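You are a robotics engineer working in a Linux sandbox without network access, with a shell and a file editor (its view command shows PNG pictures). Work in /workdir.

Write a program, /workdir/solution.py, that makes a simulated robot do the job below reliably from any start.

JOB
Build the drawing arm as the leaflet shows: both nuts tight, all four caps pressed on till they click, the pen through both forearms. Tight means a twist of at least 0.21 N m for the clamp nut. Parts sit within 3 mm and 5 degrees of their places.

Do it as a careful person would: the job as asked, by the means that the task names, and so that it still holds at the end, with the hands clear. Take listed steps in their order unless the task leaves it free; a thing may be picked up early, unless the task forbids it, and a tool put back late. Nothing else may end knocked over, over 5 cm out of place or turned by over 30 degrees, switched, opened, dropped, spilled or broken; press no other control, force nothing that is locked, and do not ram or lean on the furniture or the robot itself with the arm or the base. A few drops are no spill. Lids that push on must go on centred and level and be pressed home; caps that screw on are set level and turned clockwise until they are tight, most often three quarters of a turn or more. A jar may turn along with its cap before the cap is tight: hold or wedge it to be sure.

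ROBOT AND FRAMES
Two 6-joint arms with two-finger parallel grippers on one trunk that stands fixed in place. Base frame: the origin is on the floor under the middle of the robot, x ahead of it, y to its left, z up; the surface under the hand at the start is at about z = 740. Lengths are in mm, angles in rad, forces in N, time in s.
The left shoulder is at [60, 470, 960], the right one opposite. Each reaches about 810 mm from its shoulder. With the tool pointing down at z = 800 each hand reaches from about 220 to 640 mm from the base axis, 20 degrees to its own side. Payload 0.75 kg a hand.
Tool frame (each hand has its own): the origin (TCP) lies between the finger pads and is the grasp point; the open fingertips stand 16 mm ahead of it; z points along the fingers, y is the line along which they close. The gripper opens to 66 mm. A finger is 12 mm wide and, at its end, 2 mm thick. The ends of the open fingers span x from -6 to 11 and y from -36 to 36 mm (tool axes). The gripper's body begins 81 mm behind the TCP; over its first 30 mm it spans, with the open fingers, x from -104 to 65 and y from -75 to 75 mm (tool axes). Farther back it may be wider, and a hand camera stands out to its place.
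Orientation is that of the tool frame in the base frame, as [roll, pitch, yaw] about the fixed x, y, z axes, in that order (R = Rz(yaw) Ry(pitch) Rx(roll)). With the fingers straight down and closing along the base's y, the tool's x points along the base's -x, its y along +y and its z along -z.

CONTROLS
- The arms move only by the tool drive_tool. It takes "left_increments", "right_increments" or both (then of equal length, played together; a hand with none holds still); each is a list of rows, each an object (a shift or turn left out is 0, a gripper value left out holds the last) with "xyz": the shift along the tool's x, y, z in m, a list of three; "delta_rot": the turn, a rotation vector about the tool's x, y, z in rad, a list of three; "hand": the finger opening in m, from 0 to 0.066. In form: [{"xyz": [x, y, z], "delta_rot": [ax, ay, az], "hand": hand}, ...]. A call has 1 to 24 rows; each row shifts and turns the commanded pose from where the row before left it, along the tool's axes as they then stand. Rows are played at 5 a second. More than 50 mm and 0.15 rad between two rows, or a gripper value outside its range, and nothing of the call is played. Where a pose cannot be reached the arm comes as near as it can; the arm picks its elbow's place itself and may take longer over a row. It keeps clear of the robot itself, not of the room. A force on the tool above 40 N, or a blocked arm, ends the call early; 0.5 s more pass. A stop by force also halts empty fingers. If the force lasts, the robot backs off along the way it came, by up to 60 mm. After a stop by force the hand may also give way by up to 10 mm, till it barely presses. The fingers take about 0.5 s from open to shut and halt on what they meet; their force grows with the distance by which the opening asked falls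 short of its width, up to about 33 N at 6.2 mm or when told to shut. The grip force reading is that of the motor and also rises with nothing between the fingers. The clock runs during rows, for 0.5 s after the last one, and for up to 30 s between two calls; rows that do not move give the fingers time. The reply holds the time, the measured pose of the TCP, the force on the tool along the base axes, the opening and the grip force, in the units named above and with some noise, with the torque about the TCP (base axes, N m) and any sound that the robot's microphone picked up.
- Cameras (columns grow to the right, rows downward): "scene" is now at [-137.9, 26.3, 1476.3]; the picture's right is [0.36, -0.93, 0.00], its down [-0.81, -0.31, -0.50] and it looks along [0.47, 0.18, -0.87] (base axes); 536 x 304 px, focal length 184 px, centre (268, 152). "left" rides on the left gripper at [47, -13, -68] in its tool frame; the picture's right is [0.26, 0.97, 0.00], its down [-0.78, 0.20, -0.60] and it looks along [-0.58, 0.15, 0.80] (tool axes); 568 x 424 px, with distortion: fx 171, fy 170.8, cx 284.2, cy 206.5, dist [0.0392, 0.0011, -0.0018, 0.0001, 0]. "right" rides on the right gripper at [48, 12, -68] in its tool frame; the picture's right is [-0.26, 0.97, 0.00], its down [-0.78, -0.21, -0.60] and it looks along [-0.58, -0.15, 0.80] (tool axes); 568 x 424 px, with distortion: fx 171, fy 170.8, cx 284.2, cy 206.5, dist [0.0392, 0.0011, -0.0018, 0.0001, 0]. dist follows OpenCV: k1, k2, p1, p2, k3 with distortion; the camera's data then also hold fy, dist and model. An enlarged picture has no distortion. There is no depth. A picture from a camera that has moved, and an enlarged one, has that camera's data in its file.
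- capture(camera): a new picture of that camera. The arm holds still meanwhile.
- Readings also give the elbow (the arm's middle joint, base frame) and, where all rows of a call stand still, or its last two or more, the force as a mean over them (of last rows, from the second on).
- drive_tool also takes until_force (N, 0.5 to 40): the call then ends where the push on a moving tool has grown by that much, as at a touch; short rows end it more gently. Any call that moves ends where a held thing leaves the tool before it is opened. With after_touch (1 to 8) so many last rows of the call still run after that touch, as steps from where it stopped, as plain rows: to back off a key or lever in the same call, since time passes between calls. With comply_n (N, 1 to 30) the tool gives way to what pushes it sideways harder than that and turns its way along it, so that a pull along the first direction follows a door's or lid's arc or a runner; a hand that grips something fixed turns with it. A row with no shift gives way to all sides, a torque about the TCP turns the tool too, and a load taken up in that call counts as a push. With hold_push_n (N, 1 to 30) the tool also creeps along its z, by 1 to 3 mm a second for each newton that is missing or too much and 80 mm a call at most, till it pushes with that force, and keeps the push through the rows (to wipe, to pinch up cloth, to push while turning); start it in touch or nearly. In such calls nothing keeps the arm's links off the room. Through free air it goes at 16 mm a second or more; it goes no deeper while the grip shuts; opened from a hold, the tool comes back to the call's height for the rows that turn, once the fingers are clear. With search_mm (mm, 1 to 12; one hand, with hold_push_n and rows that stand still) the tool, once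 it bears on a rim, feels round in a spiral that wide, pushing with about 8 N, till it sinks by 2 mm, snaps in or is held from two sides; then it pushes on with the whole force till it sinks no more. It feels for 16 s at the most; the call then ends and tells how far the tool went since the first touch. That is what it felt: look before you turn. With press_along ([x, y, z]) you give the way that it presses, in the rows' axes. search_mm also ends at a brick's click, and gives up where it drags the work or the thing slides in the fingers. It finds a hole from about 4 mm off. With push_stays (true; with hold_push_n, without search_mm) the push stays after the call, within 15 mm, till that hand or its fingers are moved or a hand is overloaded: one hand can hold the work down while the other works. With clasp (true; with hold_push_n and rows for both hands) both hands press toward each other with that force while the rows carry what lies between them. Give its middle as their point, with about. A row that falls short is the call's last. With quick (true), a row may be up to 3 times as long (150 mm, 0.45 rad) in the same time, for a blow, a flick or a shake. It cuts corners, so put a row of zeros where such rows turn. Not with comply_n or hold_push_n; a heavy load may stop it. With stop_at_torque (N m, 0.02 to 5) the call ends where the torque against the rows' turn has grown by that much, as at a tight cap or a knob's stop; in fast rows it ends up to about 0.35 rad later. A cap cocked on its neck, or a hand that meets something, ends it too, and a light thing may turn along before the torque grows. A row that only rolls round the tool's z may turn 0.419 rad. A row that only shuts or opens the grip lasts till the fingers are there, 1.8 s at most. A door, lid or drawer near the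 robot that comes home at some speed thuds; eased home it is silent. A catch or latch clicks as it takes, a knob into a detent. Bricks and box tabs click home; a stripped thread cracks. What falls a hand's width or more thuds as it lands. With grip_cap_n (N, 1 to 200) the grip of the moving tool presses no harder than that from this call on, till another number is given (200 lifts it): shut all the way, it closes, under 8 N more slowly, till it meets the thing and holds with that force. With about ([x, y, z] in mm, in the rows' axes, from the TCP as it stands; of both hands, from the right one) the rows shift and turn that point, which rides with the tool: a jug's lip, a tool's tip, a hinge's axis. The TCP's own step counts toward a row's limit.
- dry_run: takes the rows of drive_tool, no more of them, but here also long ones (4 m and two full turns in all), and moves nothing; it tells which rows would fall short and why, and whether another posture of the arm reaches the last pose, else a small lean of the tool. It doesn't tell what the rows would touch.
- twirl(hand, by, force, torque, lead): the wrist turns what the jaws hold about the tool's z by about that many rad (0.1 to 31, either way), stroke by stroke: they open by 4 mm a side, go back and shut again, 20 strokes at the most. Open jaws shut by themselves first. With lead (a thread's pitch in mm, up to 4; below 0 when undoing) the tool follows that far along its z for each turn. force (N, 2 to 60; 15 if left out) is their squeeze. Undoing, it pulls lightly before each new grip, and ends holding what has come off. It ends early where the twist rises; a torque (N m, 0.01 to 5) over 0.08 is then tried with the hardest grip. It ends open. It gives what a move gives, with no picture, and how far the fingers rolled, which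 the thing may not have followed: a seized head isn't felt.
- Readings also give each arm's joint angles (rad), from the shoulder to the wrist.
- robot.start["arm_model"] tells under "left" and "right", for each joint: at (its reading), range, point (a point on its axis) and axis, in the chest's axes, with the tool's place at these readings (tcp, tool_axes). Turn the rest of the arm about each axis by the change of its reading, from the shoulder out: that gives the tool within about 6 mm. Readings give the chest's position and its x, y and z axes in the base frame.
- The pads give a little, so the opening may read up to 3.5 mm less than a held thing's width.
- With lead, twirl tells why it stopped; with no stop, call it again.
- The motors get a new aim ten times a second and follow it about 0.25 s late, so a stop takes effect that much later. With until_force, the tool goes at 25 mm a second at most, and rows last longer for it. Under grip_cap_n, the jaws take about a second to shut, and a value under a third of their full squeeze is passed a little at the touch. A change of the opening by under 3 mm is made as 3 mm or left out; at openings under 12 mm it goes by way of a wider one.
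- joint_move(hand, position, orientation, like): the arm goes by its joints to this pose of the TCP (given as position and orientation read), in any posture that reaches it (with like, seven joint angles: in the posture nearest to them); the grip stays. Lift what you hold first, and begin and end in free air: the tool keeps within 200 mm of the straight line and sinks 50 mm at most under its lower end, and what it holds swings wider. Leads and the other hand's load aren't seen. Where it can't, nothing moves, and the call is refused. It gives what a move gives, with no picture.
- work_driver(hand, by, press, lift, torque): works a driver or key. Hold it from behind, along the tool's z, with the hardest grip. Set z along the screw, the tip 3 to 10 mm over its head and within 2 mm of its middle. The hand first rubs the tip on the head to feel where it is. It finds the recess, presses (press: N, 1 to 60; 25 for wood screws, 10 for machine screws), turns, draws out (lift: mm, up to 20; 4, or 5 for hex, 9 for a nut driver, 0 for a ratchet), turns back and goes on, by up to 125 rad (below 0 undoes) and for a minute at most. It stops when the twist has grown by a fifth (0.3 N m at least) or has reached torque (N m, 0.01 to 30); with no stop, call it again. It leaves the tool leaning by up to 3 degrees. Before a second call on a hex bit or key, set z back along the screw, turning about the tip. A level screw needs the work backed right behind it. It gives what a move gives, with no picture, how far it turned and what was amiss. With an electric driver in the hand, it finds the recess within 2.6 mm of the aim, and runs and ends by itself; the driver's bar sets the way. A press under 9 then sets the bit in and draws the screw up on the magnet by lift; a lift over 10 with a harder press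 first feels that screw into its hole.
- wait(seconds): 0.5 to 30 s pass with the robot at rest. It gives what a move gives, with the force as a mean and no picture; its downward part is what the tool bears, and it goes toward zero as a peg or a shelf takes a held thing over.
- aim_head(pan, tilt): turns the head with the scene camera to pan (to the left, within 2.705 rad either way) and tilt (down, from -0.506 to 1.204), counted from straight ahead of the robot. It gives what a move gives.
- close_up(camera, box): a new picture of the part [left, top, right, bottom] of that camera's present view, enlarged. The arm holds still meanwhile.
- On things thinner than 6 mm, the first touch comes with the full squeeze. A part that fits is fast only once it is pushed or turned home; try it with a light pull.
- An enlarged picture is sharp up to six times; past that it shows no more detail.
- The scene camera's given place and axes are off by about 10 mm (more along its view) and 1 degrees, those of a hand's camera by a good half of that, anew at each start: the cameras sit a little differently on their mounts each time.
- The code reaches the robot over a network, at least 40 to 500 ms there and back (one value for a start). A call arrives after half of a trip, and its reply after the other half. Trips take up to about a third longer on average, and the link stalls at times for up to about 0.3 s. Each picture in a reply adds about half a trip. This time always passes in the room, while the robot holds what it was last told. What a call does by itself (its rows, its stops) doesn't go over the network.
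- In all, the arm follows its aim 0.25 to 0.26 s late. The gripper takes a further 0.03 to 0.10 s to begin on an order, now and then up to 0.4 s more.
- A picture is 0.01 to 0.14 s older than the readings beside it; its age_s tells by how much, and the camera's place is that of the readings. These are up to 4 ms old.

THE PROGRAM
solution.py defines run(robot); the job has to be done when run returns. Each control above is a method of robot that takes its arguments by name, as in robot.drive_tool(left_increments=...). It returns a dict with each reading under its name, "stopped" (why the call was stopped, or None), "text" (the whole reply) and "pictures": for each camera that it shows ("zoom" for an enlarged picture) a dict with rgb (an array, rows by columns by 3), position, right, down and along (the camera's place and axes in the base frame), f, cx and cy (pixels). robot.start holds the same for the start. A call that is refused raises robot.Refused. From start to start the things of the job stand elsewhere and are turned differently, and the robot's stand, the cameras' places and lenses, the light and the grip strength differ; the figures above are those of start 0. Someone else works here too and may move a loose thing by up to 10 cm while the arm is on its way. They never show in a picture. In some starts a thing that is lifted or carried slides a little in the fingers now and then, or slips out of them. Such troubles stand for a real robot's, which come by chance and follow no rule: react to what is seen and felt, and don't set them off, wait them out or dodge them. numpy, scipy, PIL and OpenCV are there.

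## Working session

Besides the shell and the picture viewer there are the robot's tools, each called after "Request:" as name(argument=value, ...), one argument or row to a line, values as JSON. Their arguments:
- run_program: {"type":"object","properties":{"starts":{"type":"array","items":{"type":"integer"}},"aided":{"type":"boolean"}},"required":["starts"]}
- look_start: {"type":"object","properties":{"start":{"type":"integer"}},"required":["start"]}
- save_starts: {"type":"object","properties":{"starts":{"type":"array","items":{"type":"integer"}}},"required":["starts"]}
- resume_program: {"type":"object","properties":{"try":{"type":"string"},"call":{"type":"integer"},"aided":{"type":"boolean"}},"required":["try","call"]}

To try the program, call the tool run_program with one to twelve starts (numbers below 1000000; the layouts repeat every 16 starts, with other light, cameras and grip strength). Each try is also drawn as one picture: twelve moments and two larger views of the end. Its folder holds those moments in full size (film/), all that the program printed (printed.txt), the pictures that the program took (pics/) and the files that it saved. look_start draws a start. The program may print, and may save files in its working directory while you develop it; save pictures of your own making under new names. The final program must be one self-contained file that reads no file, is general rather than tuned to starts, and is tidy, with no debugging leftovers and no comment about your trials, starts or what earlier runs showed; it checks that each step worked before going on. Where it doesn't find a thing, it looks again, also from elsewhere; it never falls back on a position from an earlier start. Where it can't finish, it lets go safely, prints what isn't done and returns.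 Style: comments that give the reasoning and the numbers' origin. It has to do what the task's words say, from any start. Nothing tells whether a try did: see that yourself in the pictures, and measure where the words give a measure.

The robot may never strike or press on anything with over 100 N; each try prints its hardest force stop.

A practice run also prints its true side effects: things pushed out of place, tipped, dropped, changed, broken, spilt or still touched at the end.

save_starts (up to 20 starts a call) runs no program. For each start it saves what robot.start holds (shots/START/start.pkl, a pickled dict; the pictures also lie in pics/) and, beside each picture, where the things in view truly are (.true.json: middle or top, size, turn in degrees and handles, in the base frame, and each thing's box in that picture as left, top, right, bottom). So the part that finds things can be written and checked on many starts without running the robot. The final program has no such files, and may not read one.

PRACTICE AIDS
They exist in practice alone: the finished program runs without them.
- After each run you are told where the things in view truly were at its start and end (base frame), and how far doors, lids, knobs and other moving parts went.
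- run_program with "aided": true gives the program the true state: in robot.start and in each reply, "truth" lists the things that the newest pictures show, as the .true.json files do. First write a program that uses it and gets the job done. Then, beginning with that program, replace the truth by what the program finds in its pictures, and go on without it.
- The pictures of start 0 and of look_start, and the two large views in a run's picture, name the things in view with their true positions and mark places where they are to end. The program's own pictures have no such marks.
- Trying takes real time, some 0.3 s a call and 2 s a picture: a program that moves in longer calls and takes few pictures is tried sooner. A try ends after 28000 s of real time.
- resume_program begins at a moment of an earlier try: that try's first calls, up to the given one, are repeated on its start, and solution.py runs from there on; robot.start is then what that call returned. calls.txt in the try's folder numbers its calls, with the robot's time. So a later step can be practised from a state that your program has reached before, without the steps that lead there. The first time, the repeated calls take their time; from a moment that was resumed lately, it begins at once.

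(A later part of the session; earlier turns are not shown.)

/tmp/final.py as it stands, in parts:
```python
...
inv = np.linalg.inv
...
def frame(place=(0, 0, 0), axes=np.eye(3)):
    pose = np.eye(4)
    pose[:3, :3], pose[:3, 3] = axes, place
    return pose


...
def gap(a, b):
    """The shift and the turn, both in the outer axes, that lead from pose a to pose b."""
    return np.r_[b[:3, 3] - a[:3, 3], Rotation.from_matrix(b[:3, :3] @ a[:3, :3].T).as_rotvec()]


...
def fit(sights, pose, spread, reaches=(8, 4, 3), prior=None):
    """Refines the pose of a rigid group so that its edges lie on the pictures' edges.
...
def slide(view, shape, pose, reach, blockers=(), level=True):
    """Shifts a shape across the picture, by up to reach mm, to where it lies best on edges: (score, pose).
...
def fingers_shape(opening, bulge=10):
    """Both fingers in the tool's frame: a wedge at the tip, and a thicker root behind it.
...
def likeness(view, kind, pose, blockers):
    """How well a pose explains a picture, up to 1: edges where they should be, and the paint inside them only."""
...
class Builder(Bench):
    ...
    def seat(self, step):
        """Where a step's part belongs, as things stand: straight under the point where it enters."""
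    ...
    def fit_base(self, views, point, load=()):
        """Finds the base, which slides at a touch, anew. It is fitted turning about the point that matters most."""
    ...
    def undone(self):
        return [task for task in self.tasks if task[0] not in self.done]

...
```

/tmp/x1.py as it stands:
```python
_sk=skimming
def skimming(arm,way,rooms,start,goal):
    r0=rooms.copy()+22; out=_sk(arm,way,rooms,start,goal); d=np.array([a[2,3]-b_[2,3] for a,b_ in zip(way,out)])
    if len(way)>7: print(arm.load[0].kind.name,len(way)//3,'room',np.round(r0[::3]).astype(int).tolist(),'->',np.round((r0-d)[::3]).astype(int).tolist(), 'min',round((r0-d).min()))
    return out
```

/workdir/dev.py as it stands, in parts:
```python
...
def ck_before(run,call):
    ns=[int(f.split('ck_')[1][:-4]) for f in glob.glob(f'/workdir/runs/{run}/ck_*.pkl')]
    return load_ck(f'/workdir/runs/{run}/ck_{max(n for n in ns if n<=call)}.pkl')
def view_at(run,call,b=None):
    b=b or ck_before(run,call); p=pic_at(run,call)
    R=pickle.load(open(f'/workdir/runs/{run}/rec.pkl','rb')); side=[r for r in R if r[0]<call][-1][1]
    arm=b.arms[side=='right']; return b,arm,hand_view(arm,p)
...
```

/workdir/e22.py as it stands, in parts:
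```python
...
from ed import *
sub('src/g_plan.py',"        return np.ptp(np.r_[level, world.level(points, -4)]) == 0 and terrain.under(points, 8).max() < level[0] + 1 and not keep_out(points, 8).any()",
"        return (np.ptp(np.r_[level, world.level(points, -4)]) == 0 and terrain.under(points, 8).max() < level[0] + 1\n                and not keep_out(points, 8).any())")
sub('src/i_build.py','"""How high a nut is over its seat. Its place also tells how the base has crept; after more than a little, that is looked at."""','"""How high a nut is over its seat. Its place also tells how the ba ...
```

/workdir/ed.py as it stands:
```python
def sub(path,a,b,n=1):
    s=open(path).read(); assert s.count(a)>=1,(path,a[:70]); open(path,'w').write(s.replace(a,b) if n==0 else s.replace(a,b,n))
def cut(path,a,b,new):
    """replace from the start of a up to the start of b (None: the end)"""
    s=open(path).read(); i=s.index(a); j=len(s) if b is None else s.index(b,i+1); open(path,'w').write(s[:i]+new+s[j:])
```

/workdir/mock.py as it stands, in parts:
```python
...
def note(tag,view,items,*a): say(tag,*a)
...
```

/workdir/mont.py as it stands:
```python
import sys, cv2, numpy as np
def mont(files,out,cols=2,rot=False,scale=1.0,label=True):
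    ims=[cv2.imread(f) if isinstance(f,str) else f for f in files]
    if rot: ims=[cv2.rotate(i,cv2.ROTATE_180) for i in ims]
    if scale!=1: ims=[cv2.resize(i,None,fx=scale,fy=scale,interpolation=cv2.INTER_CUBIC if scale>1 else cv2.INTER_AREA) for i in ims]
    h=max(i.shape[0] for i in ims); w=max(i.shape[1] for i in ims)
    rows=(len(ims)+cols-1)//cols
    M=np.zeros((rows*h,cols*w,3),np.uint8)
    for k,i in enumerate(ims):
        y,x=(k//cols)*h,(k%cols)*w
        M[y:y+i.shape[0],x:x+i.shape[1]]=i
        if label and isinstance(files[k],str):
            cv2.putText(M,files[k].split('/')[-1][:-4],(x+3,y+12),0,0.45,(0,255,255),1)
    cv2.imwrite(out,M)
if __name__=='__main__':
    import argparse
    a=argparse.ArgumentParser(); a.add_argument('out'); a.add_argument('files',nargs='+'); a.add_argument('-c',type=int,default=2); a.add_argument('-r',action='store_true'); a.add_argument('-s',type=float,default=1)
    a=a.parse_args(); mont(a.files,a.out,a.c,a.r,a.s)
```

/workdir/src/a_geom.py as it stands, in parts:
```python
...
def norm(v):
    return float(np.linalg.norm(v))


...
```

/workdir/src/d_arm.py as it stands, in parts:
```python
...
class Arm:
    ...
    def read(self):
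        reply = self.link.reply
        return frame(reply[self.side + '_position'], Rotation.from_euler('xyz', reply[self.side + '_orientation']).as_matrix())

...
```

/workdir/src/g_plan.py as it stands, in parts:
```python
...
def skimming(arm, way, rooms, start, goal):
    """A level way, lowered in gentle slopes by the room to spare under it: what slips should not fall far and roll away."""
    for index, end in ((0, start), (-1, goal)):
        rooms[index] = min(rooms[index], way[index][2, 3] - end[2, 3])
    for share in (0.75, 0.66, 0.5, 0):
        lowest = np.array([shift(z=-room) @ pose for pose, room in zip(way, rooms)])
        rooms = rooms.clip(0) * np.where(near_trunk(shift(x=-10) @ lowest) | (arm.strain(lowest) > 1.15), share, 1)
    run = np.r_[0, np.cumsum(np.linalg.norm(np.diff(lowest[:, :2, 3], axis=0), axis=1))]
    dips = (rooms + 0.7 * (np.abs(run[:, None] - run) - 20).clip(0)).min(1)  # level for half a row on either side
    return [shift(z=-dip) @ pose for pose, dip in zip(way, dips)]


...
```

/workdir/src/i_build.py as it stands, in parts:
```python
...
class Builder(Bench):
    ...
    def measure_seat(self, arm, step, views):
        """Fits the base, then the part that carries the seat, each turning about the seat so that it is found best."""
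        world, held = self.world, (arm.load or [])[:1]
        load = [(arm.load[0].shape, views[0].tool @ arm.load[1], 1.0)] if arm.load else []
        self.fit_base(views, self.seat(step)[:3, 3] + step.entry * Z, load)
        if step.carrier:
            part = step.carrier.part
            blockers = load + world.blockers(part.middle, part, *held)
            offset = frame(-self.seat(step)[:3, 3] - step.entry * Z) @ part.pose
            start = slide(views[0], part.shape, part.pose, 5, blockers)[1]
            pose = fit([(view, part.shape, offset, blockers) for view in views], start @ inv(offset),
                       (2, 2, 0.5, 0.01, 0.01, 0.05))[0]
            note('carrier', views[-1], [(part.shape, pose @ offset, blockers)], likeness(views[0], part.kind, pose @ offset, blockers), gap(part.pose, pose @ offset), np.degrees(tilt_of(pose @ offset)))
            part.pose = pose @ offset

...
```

```bash
cd /workdir && python3 - <<'E'
from ed import *
sub('src/g_plan.py',"np.linalg.norm(np.diff(lowest[:, :2, 3], axis=0), axis=1))]","np.linalg.norm(np.diff(lowest[:, :2, 3], axis=0), axis=1).clip(6))]")
E
(timeout 200 python3 mock.py runs/032_start65/ck_65.pkl "exec(open('/tmp/x1.py').read(),globals())" > /tmp/o1.txt 2>&1 &); f=$(ls runs/032_start79/ck_* | sort -t_ -k3 -n | head -1); timeout 250 python3 mock.py $f "exec(open('/tmp/x1.py').read(),globals())" > /tmp/o2.txt 2>&1; grep -E "^(shaft cap|ring|elbow cap|next|Could)" /tmp/o1.txt | sed 's/room.*->//' | cut -c1-200; echo; grep -E "^(nut|shaft cap|ring|elbow cap|next|Could|Trace)" /tmp/o2.txt | sed 's/room.*->//' | cut -c1-200
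```

```text
shaft cap 4  [22, 19, 19, 16, 29] min 16
shaft cap 7  [44, 56, 57, 70, 52, 19, 20, 21] min 19
shaft cap 25  [26, 26, 35, 45, 54, 60, 68, 71, 50, 25, 21, 17, 15, 15, 15, 16, 17, 27, 22, 23, 24, 24, 25, 25, 33, 25] min 15
ring 18  [22, 25, 25, 25, 25, 25, 25, 25, 25, 26, 26, 26, 26, 40, 56, 64, 59, 9, 13] min 8
ring 32  [24, 33, 25, 34, 44, 55, 66, 72, 24, 25, 25, 24, 20, 20, 16, 12, 11, 12, 12, 12, 13, 21, 50, 26, 21, 29, 37, 34, 25, 19, 20, 22, 24] min 11
elbow cap 16  [32, 27, 26, 23, 20, 17, 16, 15, 14, 14, 15, 17, 18, 20, 23, 26, 29] min 14
elbow cap 24  [14, 14, 14, 14, 14, 13, 13, 13, 14, 14, 14, 14, 14, 14, 14, 15, 15, 15, 16, 16, 17, 17, 18, 18, 18] min 13
elbow cap 27  [26, 26, 32, 27, 26, 25, 34, 45, 55, 66, 61, 31, 18, 16, 16, 16, 17, 18, 20, 25, 36, 37, 38, 22, 25, 35, 22, 25] min 15
elbow cap 18  [22, 22, 23, 23, 23, 23, 23, 23, 23, 23, 29, 42, 56, 70, 84, 48, 10, 11, 13] min 10
next [] 743 28

shaft cap 17  [23, 23, 28, 13, 12, 12, 12, 11, 11, 11, 11, 12, 12, 12, 13, 14, 28, 23] min 11
nut 31  [26, 26, 26, 25, 25, 25, 25, 25, 24, 24, 28, 35, 40, 52, 55, 34, 21, 16, 17, 18, 24, 25, 30, 46, 62, 52, 38, 28, 25, 26, 26, 26] min 16
nut 35  [23, 23, 23, 23, 23, 23, 23, 23, 23, 22, 22, 22, 23, 23, 23, 28, 40, 47, 36, 35, 23, 20, 19, 17, 16, 15, 17, 16, 16, 16, 17, 18, 19, 20, 24, 29] min 15
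nut 13  [28, 23, 27, 32, 18, 22, 24, 24, 24, 33, 33, 55, 11, 18] min 11
nut 3  [45, 25, 22, 23] min 21
shaft cap 23  [23, 22, 22, 27, 23, 22, 21, 22, 23, 23, 31, 23, 22, 25, 25, 25, 33, 33, 39, 27, 15, 3, 7, 13] min 1
shaft cap 32  [52, 61, 47, 23, 25, 24, 27, 29, 24, 26, 24, 24, 32, 38, 46, 58, 47, 28, 24, 23, 22, 24, 23, 22, 23, 24, 24, 24, 25, 25, 25, 25, 25] min 22
shaft cap 3  [13, 29, 22, 23] min 13
ring 10  [14, 21, 27, 27, 27, 27, 27, 36, 64, 59, 13] min 8
ring 11  [24, 23, 23, 27, 49, 73, 17, 13, 17, 21, 26, 28] min 13
ring 3  [35, 31, 27, 23] min 23
elbow cap 22  [27, 27, 26, 26, 25, 25, 24, 24, 26, 38, 50, 64, 78, 84, 20, 17, 19, 31, 43, 44, 22, 30, 36] min 16
elbow cap 13  [14, 18, 23, 25, 26, 26, 26, 26, 26, 26, 43, 68, 69, 13] min 11
next [] 793 33
```

```bash
cd /workdir && python3 final.py /tmp/final.py && sed -n 1,40p /tmp/final.py && python3 - <<'E'
import tokenize,io,re
src=open('/tmp/final.py').read()
lines=src.split('\n')
end=[i for i,l in enumerate(lines) if l.startswith('def cap_shape')][0]
for t in tokenize.generate_tokens(io.StringIO(src).readline):
    if 40<t.start[0]<end and (t.type==tokenize.COMMENT and not t.string.startswith('# ---') or t.type==tokenize.STRING and t.string.startswith('"""')): print(t.start[0],t.string[:260])
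E
sed -n '/^# ----/,$p' src/e_calibrate.py | grep -E '#|"""'; sed -n 1,19p src/d_arm.py; grep -n -i -E "start [0-9]|layout|run [0-9]|trial|earlier|debug|TODO|dry run" /tmp/final.py
```

```text
unused nowhere ['margin']
lines 2610 over 130: 0 []
"""Builds the drawing arm from its kit.

Every part is a known solid, so it is found, and later checked, by fitting its edges to enlarged pictures.
The arms' readings are some degrees off; they are calibrated first, with the base as the target. Each part
is then looked at, picked up, measured in the hand together with its seat, and let down by feel. The nuts
are turned until the wrist stalls, and each cap is pressed until it is heard to click. After a mishap the
hand is freed, the table is looked over again, and the same step is tried anew.
"""

import collections
import contextlib
import functools
import itertools
import math

import cv2
import numpy as np
from scipy.optimize import least_squares
from scipy.spatial.transform import Rotation

# ----------------------------------------------------------------------------------------------
# Poses: 4 x 4 matrices, lengths in mm.
# ----------------------------------------------------------------------------------------------

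X, Y, Z = np.eye(3)
inv = np.linalg.inv
rad = np.radians


def norm(v):
    return float(np.linalg.norm(v))


def score_of(found):
    return found[0]


def unit(v):
    return v / np.maximum(np.linalg.norm(v, axis=-1, keepdims=True), 1e-12)

61 """The pose of something that stands level."""
78 """A pose as six numbers: its shift and its rotation vector."""
87 """The shift and the turn, both in the outer axes, that lead from pose a to pose b."""
92 """The pose after a shift and a turn about its own origin, both given in the outer axes."""
97 """The matrix with which v @ matrix is the axis cross v."""
107 """The turn about an axis that brings a as near to b as it can; either may be a stack of vectors."""
112 """Vectors turned about an axis, each by its own angle."""
118 """The shortest turn that takes direction a to direction b."""
124 # Shapes: solids that hide things, and edges that a camera can see.
128 """A rigid thing made of convex blocks and upright cylinders, in its own frame."""
133 # One row a sample: point, tangent, the normals of the two faces that meet there, rounding.
135 # the corners of each solid
136 # a blind hole's rim at the lower end, and where it would be if the thing were upside down
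180 """A convex solid between two polygons with as many corners each."""
208 """Whether any of the points lies in this shape, grown by the margin."""
219 """Which points this shape, grown by the margin, hides from the eye (all in its frame)."""
237 """The edge samples that face the eye: points, tangents, and whether each is on the outline."""
246 # A rounded edge shows where the line of sight grazes it, or else at its middle.
267 # Pictures, and fitting shapes to the edges in them.
271 """One enlarged (so undistorted) picture with its camera's pose."""
279 # (shape, pose, margin) of what rides with the camera
283 """Pixel places of points given in the camera's frame."""
294 """Which pixels look at a shape."""
299 """Where the rays through these pixels meet a level plane."""
316 """Which pixels show one of these paints."""
331 """Visible edge samples: points in the shape's frame, pixels, outward pixel normals, outline flags."""
337 # An edge that points nearly at the camera is too short in the picture to be measured.
348 """The four clearest colour steps along each normal: their offsets (px) and strengths (0 to 1)."""
354 # Steps in a dark place are smaller, so they are measured against the brightness there.
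366 """Refines the pose of a rigid group so that its edges lie on the pictures' edges.

    sights: (view, shape, the shape's pose in the group, blockers) for each shape and picture.
    spread: the doubt of the prior pose along and about the group's axes (mm, rad
397 # Neighbouring samples share their errors, so each counts as if good to 2 px only.
406 """For eight directions, how clear an edge of that direction lies at or next to each pixel (0 to 1)."""
425 """Shifts a shape across the picture, by up to reach mm, to where it lies best on edges: (score, pose).

    It keeps its height, or with level false its distance from the camera.
    """
448 """The level shift (to 30 mm) and turn about a pivot (to 0.2 rad) that puts the edges of some things best on a picture's."""
465 """One picture from enlarged ones that a camera took without moving."""
478 # The kit. Sizes were measured on close-ups of the parts. A part's frame has z up as it is built
479 # in, with the origin on its underside, on the axis of the hole that it is put on by.
480 # The base's frame has its origin under the plate's middle and x toward the studs.
483 # the table's top, and that of the mat which the kit lies on
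484 # the left stud; the right side mirrors the left one
485 # the left pocket's middle
486 # the middle between the slate's guides
487 # a servo's shaft, from the servo's middle
488 # from joint to joint on an upper arm and on a forearm
513 # black on black
516 # the purple band
# ----------------------------------------------------------------------------------------------
# Calibration. The readings are some degrees off, but nearly all of that is a fixed error in each
# joint's zero, in the arm's foot and in the camera's mount. The base serves as the target.
# ----------------------------------------------------------------------------------------------
    """The base's pose in one picture, whose camera may be off by doubt (1: some 30 mm and 4 degrees)."""
    """Views of the base from high enough to be safe, as unlike one another in the joints as can be."""
        # The upper part of a hand's picture is free of fingers.
    """Fits the arms' errors and the base's place to (arm, joint angles, base as seen by the camera, information)."""
    # The errors to be expected, from the robot's description: foot, camera mount, joint zeros.
    floor = np.diag(np.square([0.2, 0.2, 0.2, 0.001, 0.001, 0.001]))  # what this error model leaves unexplained
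# ----------------------------------------------------------------------------------------------
# The arms.
# ----------------------------------------------------------------------------------------------

DOWN = frame(axes=np.diag([-1.0, 1.0, -1.0]))  # fingers down, closing along y, camera on the robot's side
STRETCH = 585.0  # most from shoulder to wrist; fully stretched (606) friction reads as a 40 N load
TURNING = [0, 1, 3, 4, 5, 6]  # the third of the seven listed joints is a dummy


class Trouble(Exception):
    """A step did not work out."""


class Chain:
    """An arm's six joints (waist, shoulder, elbow, roll, pitch, twist), from the robot's arm model."""

    def __init__(self, model, chest):
        self.home = np.array(model['at'])[TURNING]
        self.range = np.array(model['range'])[TURNING]
1503:    """Whether the robot would hold the hand back from its own body; the bounds are from dry runs."""
```

```bash
cd /workdir && python3 - <<'E'
from ed import *
sub('src/g_plan.py',"the bounds are from dry runs.","the bounds are those that dry_run gives.")
E
grep -h " carrier " runs/03[02]_start*/log.txt | awk '{print $3}' | sort -n | awk '{a[NR]=$1}END{print NR, a[1],a[int(NR*.02)],a[int(NR*.05)],a[int(NR*.1)],a[int(NR*.25)],a[int(NR*.5)]}'; grep " carrier " runs/032_start*/log.txt | awk '{gsub(/\[/,"",$4); if ($3<0.62 || $4*$4+$5*$5>9) print}' | cut -c6-120; grep -n "pop" runs/032_start*/log.txt | cut -c6-100
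```

```text
414 0.00 0.38 0.46 0.53 0.72 0.82
032_start65/log.txt:519 carrier 0.56 0.4 -0.6 -0.2 0.3 0.4 -0.1] 0.44
032_start65/log.txt:537 carrier 0.45 0.1 -0.3 0.0 -0.4 0.3 0.2] 0.75
032_start65/log.txt:570 carrier 0.54 0.1 0.4 -0.5 -0.4 0.2 0.1] 0.14
032_start65/log.txt:585 carrier 0.52 -0.2 -0.3 0.3 0.3 0.4 -0.1] 0.53
032_start65/log.txt:615 carrier 0.37 0.1 -0.8 -0.1 -0.0 0.0 0.8] 0.55
032_start65/log.txt:719 carrier 0.53 -0.1 0.7 0.0 -0.2 0.2 0.1] 0.83
032_start66/log.txt:447 carrier 0.33 -0.3 -0.4 -0.4 0.1 0.3 -0.1] 0.38
032_start66/log.txt:460 carrier 0.45 -0.1 -0.2 0.1 -0.4 0.5 -0.1] 0.87
032_start66/log.txt:491 carrier 0.55 0.2 -0.1 -0.5 -0.4 0.3 -0.1] 0.29
032_start66/log.txt:507 carrier 0.34 -3.2 -3.5 0.0 0.4 -0.2 -0.9] 0.16
032_start66/log.txt:524 carrier 0.54 -0.7 0.3 0.1 -0.0 -0.4 0.2] 0.49
032_start66/log.txt:538 carrier 0.44 0.7 -0.1 0.3 0.2 -0.1 -0.0] 0.50
032_start66/log.txt:554 carrier 0.80 3.3 3.6 -0.2 0.1 0.1 0.7] 0.28
032_start67/log.txt:537 carrier 0.55 -0.7 -0.4 -0.5 -0.0 0.6 0.6] 0.35
032_start67/log.txt:554 carrier 0.55 0.1 -0.3 0.1 -0.3 0.3 -0.2] 0.74
032_start67/log.txt:589 carrier 0.53 0.1 0.0 -0.4 -0.4 0.3 -0.2] 0.28
032_start67/log.txt:603 carrier 0.38 -0.3 -0.3 0.2 0.0 0.4 -0.6] 0.64
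032_start67/log.txt:651 carrier 0.53 -0.3 0.5 -0.1 0.5 -0.2 0.4] 0.44
032_start67/log.txt:665 carrier 0.68 -3.4 -0.0 0.0 0.0 0.0 1.4] 0.46
032_start67/log.txt:843 carrier 0.52 -0.1 -0.3 0.3 -0.1 0.0 0.4] 0.78
032_start69/log.txt:504 carrier 0.51 -0.0 0.2 -0.4 0.3 0.2 0.0] 0.36
032_start69/log.txt:519 carrier 0.46 -0.0 0.1 0.1 -0.0 0.1 0.3] 0.57
032_start69/log.txt:533 carrier 0.55 0.1 -0.2 0.1 -0.7 0.0 -1.0] 0.62
032_start69/log.txt:547 carrier 0.55 0.2 0.2 -0.1 0.3 0.1 -1.4] 0.42
032_start69/log.txt:562 carrier 0.59 -0.5 -0.1 0.0 -0.1 -0.2 -0.4] 0.27
032_start69/log.txt:576 carrier 0.54 0.4 -0.3 0.3 0.0 -0.1 -0.1] 0.11
032_start69/log.txt:593 carrier 0.00 -1.2 0.6 0.5 0.1 -0.1 2.2] 0.17
032_start70/log.txt:628 carrier 0.50 0.5 -0.5 -0.1 0.2 0.2 -0.0] 0.37
032_start70/log.txt:644 carrier 0.43 -0.1 -0.1 0.1 -0.4 0.5 -0.1] 0.80
032_start70/log.txt:681 carrier 0.59 -0.0 0.1 -0.3 -0.6 0.1 -0.2] 0.40
032_start70/log.txt:700 carrier 0.53 0.3 -0.3 0.4 0.4 0.5 -0.6] 0.54
032_start70/log.txt:718 carrier 0.59 -0.7 0.2 0.2 -0.2 -0.1 1.5] 0.65
032_start70/log.txt:763 carrier 0.56 -0.1 0.3 0.2 -0.4 -0.1 0.2] 0.34
032_start70/log.txt:838 carrier 0.53 0.2 0.1 -0.1 -0.2 -0.3 -0.0] 0.97
032_start71/log.txt:492 carrier 0.53 -0.3 0.1 -0.6 0.3 0.3 0.3] 0.35
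032_start71/log.txt:507 carrier 0.46 -0.0 0.0 0.1 -0.3 0.0 0.3] 0.51
032_start71/log.txt:537 carrier 0.55 -1.8 0.3 -0.8 -0.1 -0.2 0.2] 0.36
032_start71/log.txt:550 carrier 0.50 1.2 -0.2 0.1 0.4 0.2 -0.6] 0.40
032_start71/log.txt:565 carrier 0.49 -0.4 -0.5 0.2 -0.6 -0.2 0.2] 0.83
032_start71/log.txt:579 carrier 0.59 0.1 0.4 0.2 1.1 -0.1 -0.5] 0.27
032_start71/log.txt:606 carrier 0.50 -0.1 -0.3 -0.0 -1.0 0.0 -0.1] 0.44
032_start73/log.txt:499 carrier 0.49 -0.8 0.3 -0.2 0.8 0.0 -0.1] 0.36
032_start73/log.txt:514 carrier 0.44 0.4 -0.2 0.1 -0.3 0.1 0.2] 0.60
032_start73/log.txt:581 carrier 0.58 0.1 -0.0 0.1 0.4 0.2 -0.5] 0.46
032_start73/log.txt:596 carrier 0.36 -1.2 0.5 0.2 0.5 -0.1 -1.6] 0.42
032_start73/log.txt:610 carrier 0.82 -3.7 -0.1 0.0 -0.0 0.0 1.7] 0.34
032_start73/log.txt:627 carrier 0.00 -0.5 0.4 0.1 0.4 -0.0 0.3] 0.54
032_start74/log.txt:527 carrier 0.53 -0.5 0.2 -0.5 0.3 0.5 0.0] 0.37
032_start74/log.txt:540 carrier 0.46 0.0 -0.3 0.1 -0.2 0.3 0.1] 0.77
032_start74/log.txt:623 carrier 0.54 0.1 0.2 -0.5 -0.4 0.4 0.1] 0.35
032_start74/log.txt:638 carrier 0.48 -0.2 -0.5 -0.0 0.0 0.1 -0.3] 0.59
032_start74/log.txt:686 carrier 0.40 -0.2 0.4 0.1 0.0 -0.5 -1.4] 0.17
032_start74/log.txt:698 carrier 0.50 0.2 0.5 -0.0 -1.0 0.0 2.1] 1.10
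032_start74/log.txt:779 carrier 0.46 1.7 0.4 0.5 -0.6 -0.4 0.7] 1.31
032_start74/log.txt:839 carrier 0.61 0.0 0.7 -0.7 0.3 0.2 -0.2] 2.51
032_start76/log.txt:561 carrier 0.38 -0.6 -0.6 -0.6 -0.1 0.7 -0.3] 0.53
032_start76/log.txt:575 carrier 0.54 0.1 -0.1 -0.1 -0.4 -0.2 0.2] 0.70
032_start76/log.txt:621 carrier 0.47 -0.1 -0.3 0.2 0.1 0.1 -0.3] 0.32
032_start76/log.txt:650 carrier 0.53 0.7 -0.3 0.3 -0.2 -0.1 0.8] 0.88
032_start77/log.txt:742 carrier 0.55 -0.8 -0.2 -0.2 0.3 0.6 -0.5] 0.46
032_start77/log.txt:794 carrier 0.55 -0.7 0.3 -0.1 -0.1 0.3 0.5] 0.31
032_start77/log.txt:810 carrier 0.45 1.0 -0.0 -0.1 0.1 -0.0 -1.3] 0.44
032_start77/log.txt:896 carrier 0.45 -1.2 -0.0 -0.2 -0.0 0.0 -0.0] 0.26
032_start78/log.txt:496 carrier 0.51 -1.3 -0.3 -0.1 0.3 0.6 -0.6] 0.43
032_start78/log.txt:510 carrier 0.45 0.7 -0.3 -0.0 -0.4 0.1 0.7] 0.72
032_start78/log.txt:524 carrier 0.48 -0.1 -0.2 -0.2 -0.7 -0.1 -0.5] 1.11
032_start78/log.txt:538 carrier 0.48 0.0 0.0 -0.1 0.3 0.1 -0.4] 1.11
032_start78/log.txt:570 carrier 0.46 0.6 -0.1 0.3 0.0 -0.1 0.0] 0.77
032_start78/log.txt:727 carrier 0.50 4.4 4.6 -0.1 0.3 -0.2 1.6] 1.38
032_start78/log.txt:736 carrier 0.95 -5.7 -3.5 -0.7 0.2 0.4 -2.4] 1.02
032_start73/log.txt:393:710 HEARD pop
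032_start76/log.txt:388:730 HEARD pop
032_start77/log.txt:511:918 HEARD pop
032_start77/log.txt:627:1071 HEARD pop
```

```bash
cd /workdir && sed -n 395,433p runs/032_start73/log.txt | cut -c1-110; for r in runs/032_start*; do echo $r $(grep -c rubbed $r/log.txt) $(grep -c resync $r/log.txt) $(tail -1 $r/log.txt | cut -c1-70) $(grep -h "strain" $r/log.txt | awk '{print $3}' | tr '\n' ' ' | cut -c1-80); done
```

```text
711 sunk [0.6 0.7 21.1] lag 2.30 push 4.56
712 rubbed [0.5 0.2 19.6] 5.61
713 sunk [0.4 0.2 19.5] lag 1.90 push 3.58
714 rubbed [0.3 0.6 18.6] 9.20
715 rubbed [-0.2 0.4 18.7] 7.60
716 rubbed [0.0 0.1 18.3] 9.24
717 load footed forearm 0.91 [-0.1 -0.0 0.3 -0.0 -0.0 -0.2] 0.91
720 load footed forearm 0.89 [0.1 0.0 -0.3 -0.1 0.0 0.1] 0.89
720 base 0.76 [0.3 -0.4 -0.2 0.0 0.0 -0.0]
720 carrier 0.77 [0.0 0.0 0.7 0.6 -1.3 -0.0] 2.01
720 room 0.00 71.46 0.97
722 settled 1 [1.0 0.0 -1.2] push 3.02 bias [-0.1 11.9 -4.9 1.5 4.2 4.8]
723 sunk [-0.5 1.2 32.1] lag 0.00 push -0.49
724 sunk [0.6 0.5 28.5] lag 0.00 push 0.82
725 sunk [1.1 -0.3 24.5] lag 0.00 push 1.54
726 sunk [1.1 -0.3 22.5] lag 1.46 push 1.74
727 sunk [1.6 -0.5 20.8] lag 3.03 push 4.99
728 rubbed [1.9 0.3 18.9] 5.69
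729 sunk [1.9 0.1 19.0] lag 2.43 push 6.05
730 rubbed [1.8 -0.0 18.5] 9.89
731 rubbed [2.4 -0.8 18.5] 9.90
732 rubbed [1.7 -0.6 18.7] 8.47
733 load footed forearm 0.91 [-0.1 -0.0 0.3 -0.0 -0.1 -0.2] 0.91
736 load footed forearm 0.88 [0.1 0.0 -0.4 -0.1 -0.1 0.2] 0.88
736 base 0.77 [0.3 0.0 0.2 -0.0 0.0 -0.0]
736 carrier 0.77 [-0.1 0.2 -0.0 0.1 -0.3 0.0] 2.30
736 room 0.00 71.31 0.67
740 settled 3 [-1.4 -0.4 -1.1] push 2.08 bias [-1.3 11.7 5.1 -3.3 -1.0 3.7]
741 sunk [0.2 0.9 31.0] lag 0.00 push -1.94
742 sunk [1.1 -1.4 26.9] lag 1.89 push -0.16
743 sunk [1.9 -2.2 24.2] lag 3.19 push 2.01
744 rubbed [0.3 -1.9 21.7] 3.52
745 sunk [0.7 -2.4 21.4] lag 3.25 push 3.81
746 rubbed [1.8 -2.6 19.9] 5.79
747 rubbed [0.7 -1.6 19.1] 9.32
748 rubbed [1.2 -1.5 19.2] 6.56
749 load footed forearm 0.91 [-0.1 -0.0 0.3 -0.0 0.1 -0.3] 0.91
749 TROUBLE fit the footed forearm: the footed forearm does not go on 
751 load footed forearm 0.92 [-0.1 0.1 0.3 -0.0 0.0 0.0] 0.92
runs/032_start65 11 1 913 CHECKPOINT fit the pen t 2252 cpu 165 0.20 0.23 0.28 0.28 0.24 0.22 0.23 0.29 0.27 0.23 0.25 0.21 0.26 0.29 0.24 0.28
runs/032_start66 10 0 810 CHECKPOINT fit the pen t 1719 cpu 163 0.25 0.38 0.22 0.35 0.34 0.41
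runs/032_start67 26 1 952 CHECKPOINT fit the pen t 2237 cpu 176 0.16 0.34 0.31 0.31 0.24 0.21 0.46 0.24 0.31 0.34 0.36 0.39
runs/032_start69 7 0 767 TROUBLE fit the left ring: no way was found to take the ring 0.19 0.34 0.28 0.29 0.31 0.20 0.41 0.28 0.28 0.27 0.27 0.40
runs/032_start70 20 0 996 CHECKPOINT fit the pen t 2244 cpu 207 0.21 0.34 0.46 0.19 0.28 0.31 0.34 0.37
runs/032_start71 14 0 849 CHECKPOINT fit the pen t 1940 cpu 168 0.21 0.35 0.47 0.32 0.31 0.45
runs/032_start73 33 3 1074 CHECKPOINT fit the pen t 2933 cpu 460 0.34 0.36 0.45 0.20 0.41
runs/032_start74 21 1 946 CHECKPOINT fit the pen t 1995 cpu 154 0.20 0.45 0.25 0.42
runs/032_start76 25 1 965 CHECKPOINT fit the pen t 2157 cpu 232 0.24 0.40 0.21 0.34 0.37 0.35 0.36 0.23 0.46
runs/032_start77 64 0 1301 room 0.00 98.57 20.04 0.22 0.42 0.22 0.36 0.37
runs/032_start78 11 0 866 CHECKPOINT fit the pen t 1848 cpu 204 0.21 0.47 0.22 0.34 0.41
runs/032_start79 4 5 909 TROUBLE fit the right nut: no nut is to be seen
```

```bash
cd /workdir && cat > an75.py <<'E'
from dev import *
import re
ims=[]
for run,call in [('032_start78',727),('032_start66',507),('032_start73',596),('032_start67',665),('032_start73',610),('032_start69',593),('032_start73',627),('032_start65',615)]:
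    b=ck_before(run,call); w=b.world
    step=b.undone()[0][2]; part=step.carrier.part
    views=[view_at(run,c,b)[2] for c in (call-1,call)]
    arm=view_at(run,call,b)[1]
    for v in views: v.blockers=[(fingers_shape(20,0),v.tool,0.0)]
    b.busy=arm
    pt=b.seat(step)[:3,3]+step.entry*Z
    try: b.fit_base(views,pt)
    except Exception as e: print(e)
    blockers=w.blockers(part.middle,part)
    offset=frame(-b.seat(step)[:3,3]-step.entry*Z)@part.pose
    out=[]
    for start in (part.pose, slide(views[0],part.shape,part.pose,5,blockers)[1]):
        pose,share,_=fit([(v,part.shape,offset,blockers) for v in views],start@inv(offset),(2,2,.5,.01,.01,.05))
        out.append((round(likeness(views[0],part.kind,pose@offset,blockers),2),round(share,2),gap(part.pose,pose@offset)[:3]))
    print(run,call,step.name,out)
E
timeout 200 python3 an75.py; sed -n 364,404p /tmp/final.py
```

```text
032_start78 727 left elbow cap [(0.6, 0.51, array([-0.55, -0.24,  0.18])), (0.61, 0.59, array([-1.33,  0.57,  0.09]))]
032_start66 507 left shaft cap [(0.41, 0.75, array([-0.27,  0.34,  0.04])), (0.41, 0.75, array([-0.26,  0.32,  0.1 ]))]
032_start73 596 left shaft cap [(0.56, 0.73, array([-0.17,  0.52,  0.33])), (0.38, 0.55, array([-1.18,  0.58,  0.23]))]
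032_start67 665 right ring [(0.64, 0.68, array([ 0.62, -0.29, -0.63])), (0.71, 0.75, array([ 1.54,  0.67, -0.64]))]
032_start73 610 right shaft cap [(0.53, 0.85, array([0.1 , 0.12, 0.02])), (0.52, 0.87, array([0.1 , 0.12, 0.01]))]
032_start69 593 right shaft cap [(0.43, 0.76, array([ 0.08,  0.63, -0.02])), (0.41, 0.6, array([0.33, 0.4 , 0.2 ]))]
032_start73 627 right shaft cap [(0.37, 0.65, array([-0.51,  0.39,  0.1 ])), (0.34, 0.51, array([0.35, 0.43, 0.2 ]))]
032_start65 615 right shaft cap [(0.0, 0.95, array([ 0.09, -0.03, -0.04])), (0.65, 0.89, array([-0.42,  0.04, -0.01]))]

def fit(sights, pose, spread, reaches=(8, 4, 3), prior=None):
    """Refines the pose of a rigid group so that its edges lie on the pictures' edges.

    sights: (view, shape, the shape's pose in the group, blockers) for each shape and picture.
    spread: the doubt of the prior pose along and about the group's axes (mm, rad).
    Returns the pose, the share of the edge samples that found an edge within about a pixel, and
    the information (inverse covariance) of the pose in the group's axes.
    """
    prior = pose if prior is None else prior
    stiffness = np.diag(1 / np.square(np.maximum(spread, 1e-5)))
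    share, hessian = 0.0, stiffness
    for reach in reaches:
        matches = []
        for view, shape, offset, blockers in sights:
            point, pixel, normal, _ = edge_samples(view, shape, pose @ offset, blockers)
            if len(point):
                matches.append((view, at(offset, point), pixel, normal) + edge_candidates(view, pixel, normal, reach))
        if not matches:
            return pose, 0.0, stiffness
        for width in np.geomspace(max(reach / 2, 1.0), max(reach / 5, 0.6), 5):
            hessian, gradient = stiffness.copy(), stiffness @ twist(inv(pose) @ prior)
            hits = []
            for view, point, pixel, normal, place, strength in matches:
                to_camera = inv(view.pose) @ pose
                seen = at(to_camera, point)
                miss = place - ((view.pixels(seen) - pixel) * normal).sum(1, keepdims=True)
                weight = strength * np.exp(-0.5 * (miss / width) ** 2)
                hits.append(((strength > 0.05) & (np.abs(miss) < 1.3)).any(1))
                weight /= weight.sum(1, keepdims=True) + 0.15
                slope = np.c_[normal, -(normal * seen[:, :2]).sum(1) / seen[:, 2]] * view.f / seen[:, 2:]
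                slope = slope @ to_camera[:3, :3]
                jacobian = np.c_[slope, np.cross(point, slope)]
                # Neighbouring samples share their errors, so each counts as if good to 2 px only.
                hessian += jacobian.T @ (jacobian * weight.sum(1, keepdims=True)) / (2 * max(width, 1)) ** 2
                gradient += jacobian.T @ (weight * miss).sum(1) / (2 * max(width, 1)) ** 2
            pose = pose @ untwist(np.linalg.solve(hessian, gradient))
            share = float(np.concatenate(hits).mean())
    return pose, share, hessian
```

```bash
cd /workdir && python3 - <<'E'
from ed import *
cut('src/i_build.py',"            start = slide(views[0], part.shape, part.pose, 5, blockers)[1]\n","            note('carrier'",
"""            sights = [(view, part.shape, offset, blockers) for view in views]
            fits = [fit(sights, start @ inv(offset), (2, 2, 0.5, 0.01, 0.01, 0.05))
                    for start in (part.pose, slide(views[0], part.shape, part.pose, 5, blockers)[1])]
            pose = max(fits, key=lambda found: found[1])[0]
""")
E
sed -n '/def measure_seat/,/def aim/p' src/i_build.py | cut -c1-140; (timeout 250 python3 mock.py runs/032_start65/ck_65.pkl > /tmp/o1.txt 2>&1 &) ; f=$(ls runs/032_start77/ck_* | sort -t_ -k3 -n | head -1); timeout 250 python3 mock.py $f 2>&1 | grep -E "^(next|Could|Trace)"; sleep 5; grep -E "^(next|Could|Trace)" /tmp/o1.txt; python3 final.py; python3 -c "import solution"; python3 -m pyflakes solution.py 2>&1 | head; cp -r src src_033; cp solution.py sol_033.py
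```

```text
    def measure_seat(self, arm, step, views):
        """Fits the base, then the part that carries the seat, each turning about the seat so that it is found best."""
        world, held = self.world, (arm.load or [])[:1]
        load = [(arm.load[0].shape, views[0].tool @ arm.load[1], 1.0)] if arm.load else []
        self.fit_base(views, self.seat(step)[:3, 3] + step.entry * Z, load)
        if step.carrier:
            part = step.carrier.part
            blockers = load + world.blockers(part.middle, part, *held)
            offset = frame(-self.seat(step)[:3, 3] - step.entry * Z) @ part.pose
            sights = [(view, part.shape, offset, blockers) for view in views]
            fits = [fit(sights, start @ inv(offset), (2, 2, 0.5, 0.01, 0.01, 0.05))
                    for start in (part.pose, slide(views[0], part.shape, part.pose, 5, blockers)[1])]
            pose = max(fits, key=lambda found: found[1])[0]
            note('carrier', views[-1], [(part.shape, pose @ offset, blockers)], likeness(views[0], part.kind, pose @ offset, blockers), gap(
            part.pose = pose @ offset

    def aim(self, step, move):
next [] 814 49
next [] 743 43
unused nowhere ['margin']
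lines 2611 over 130: 0 []
python3.13: No module named pyflakes
```

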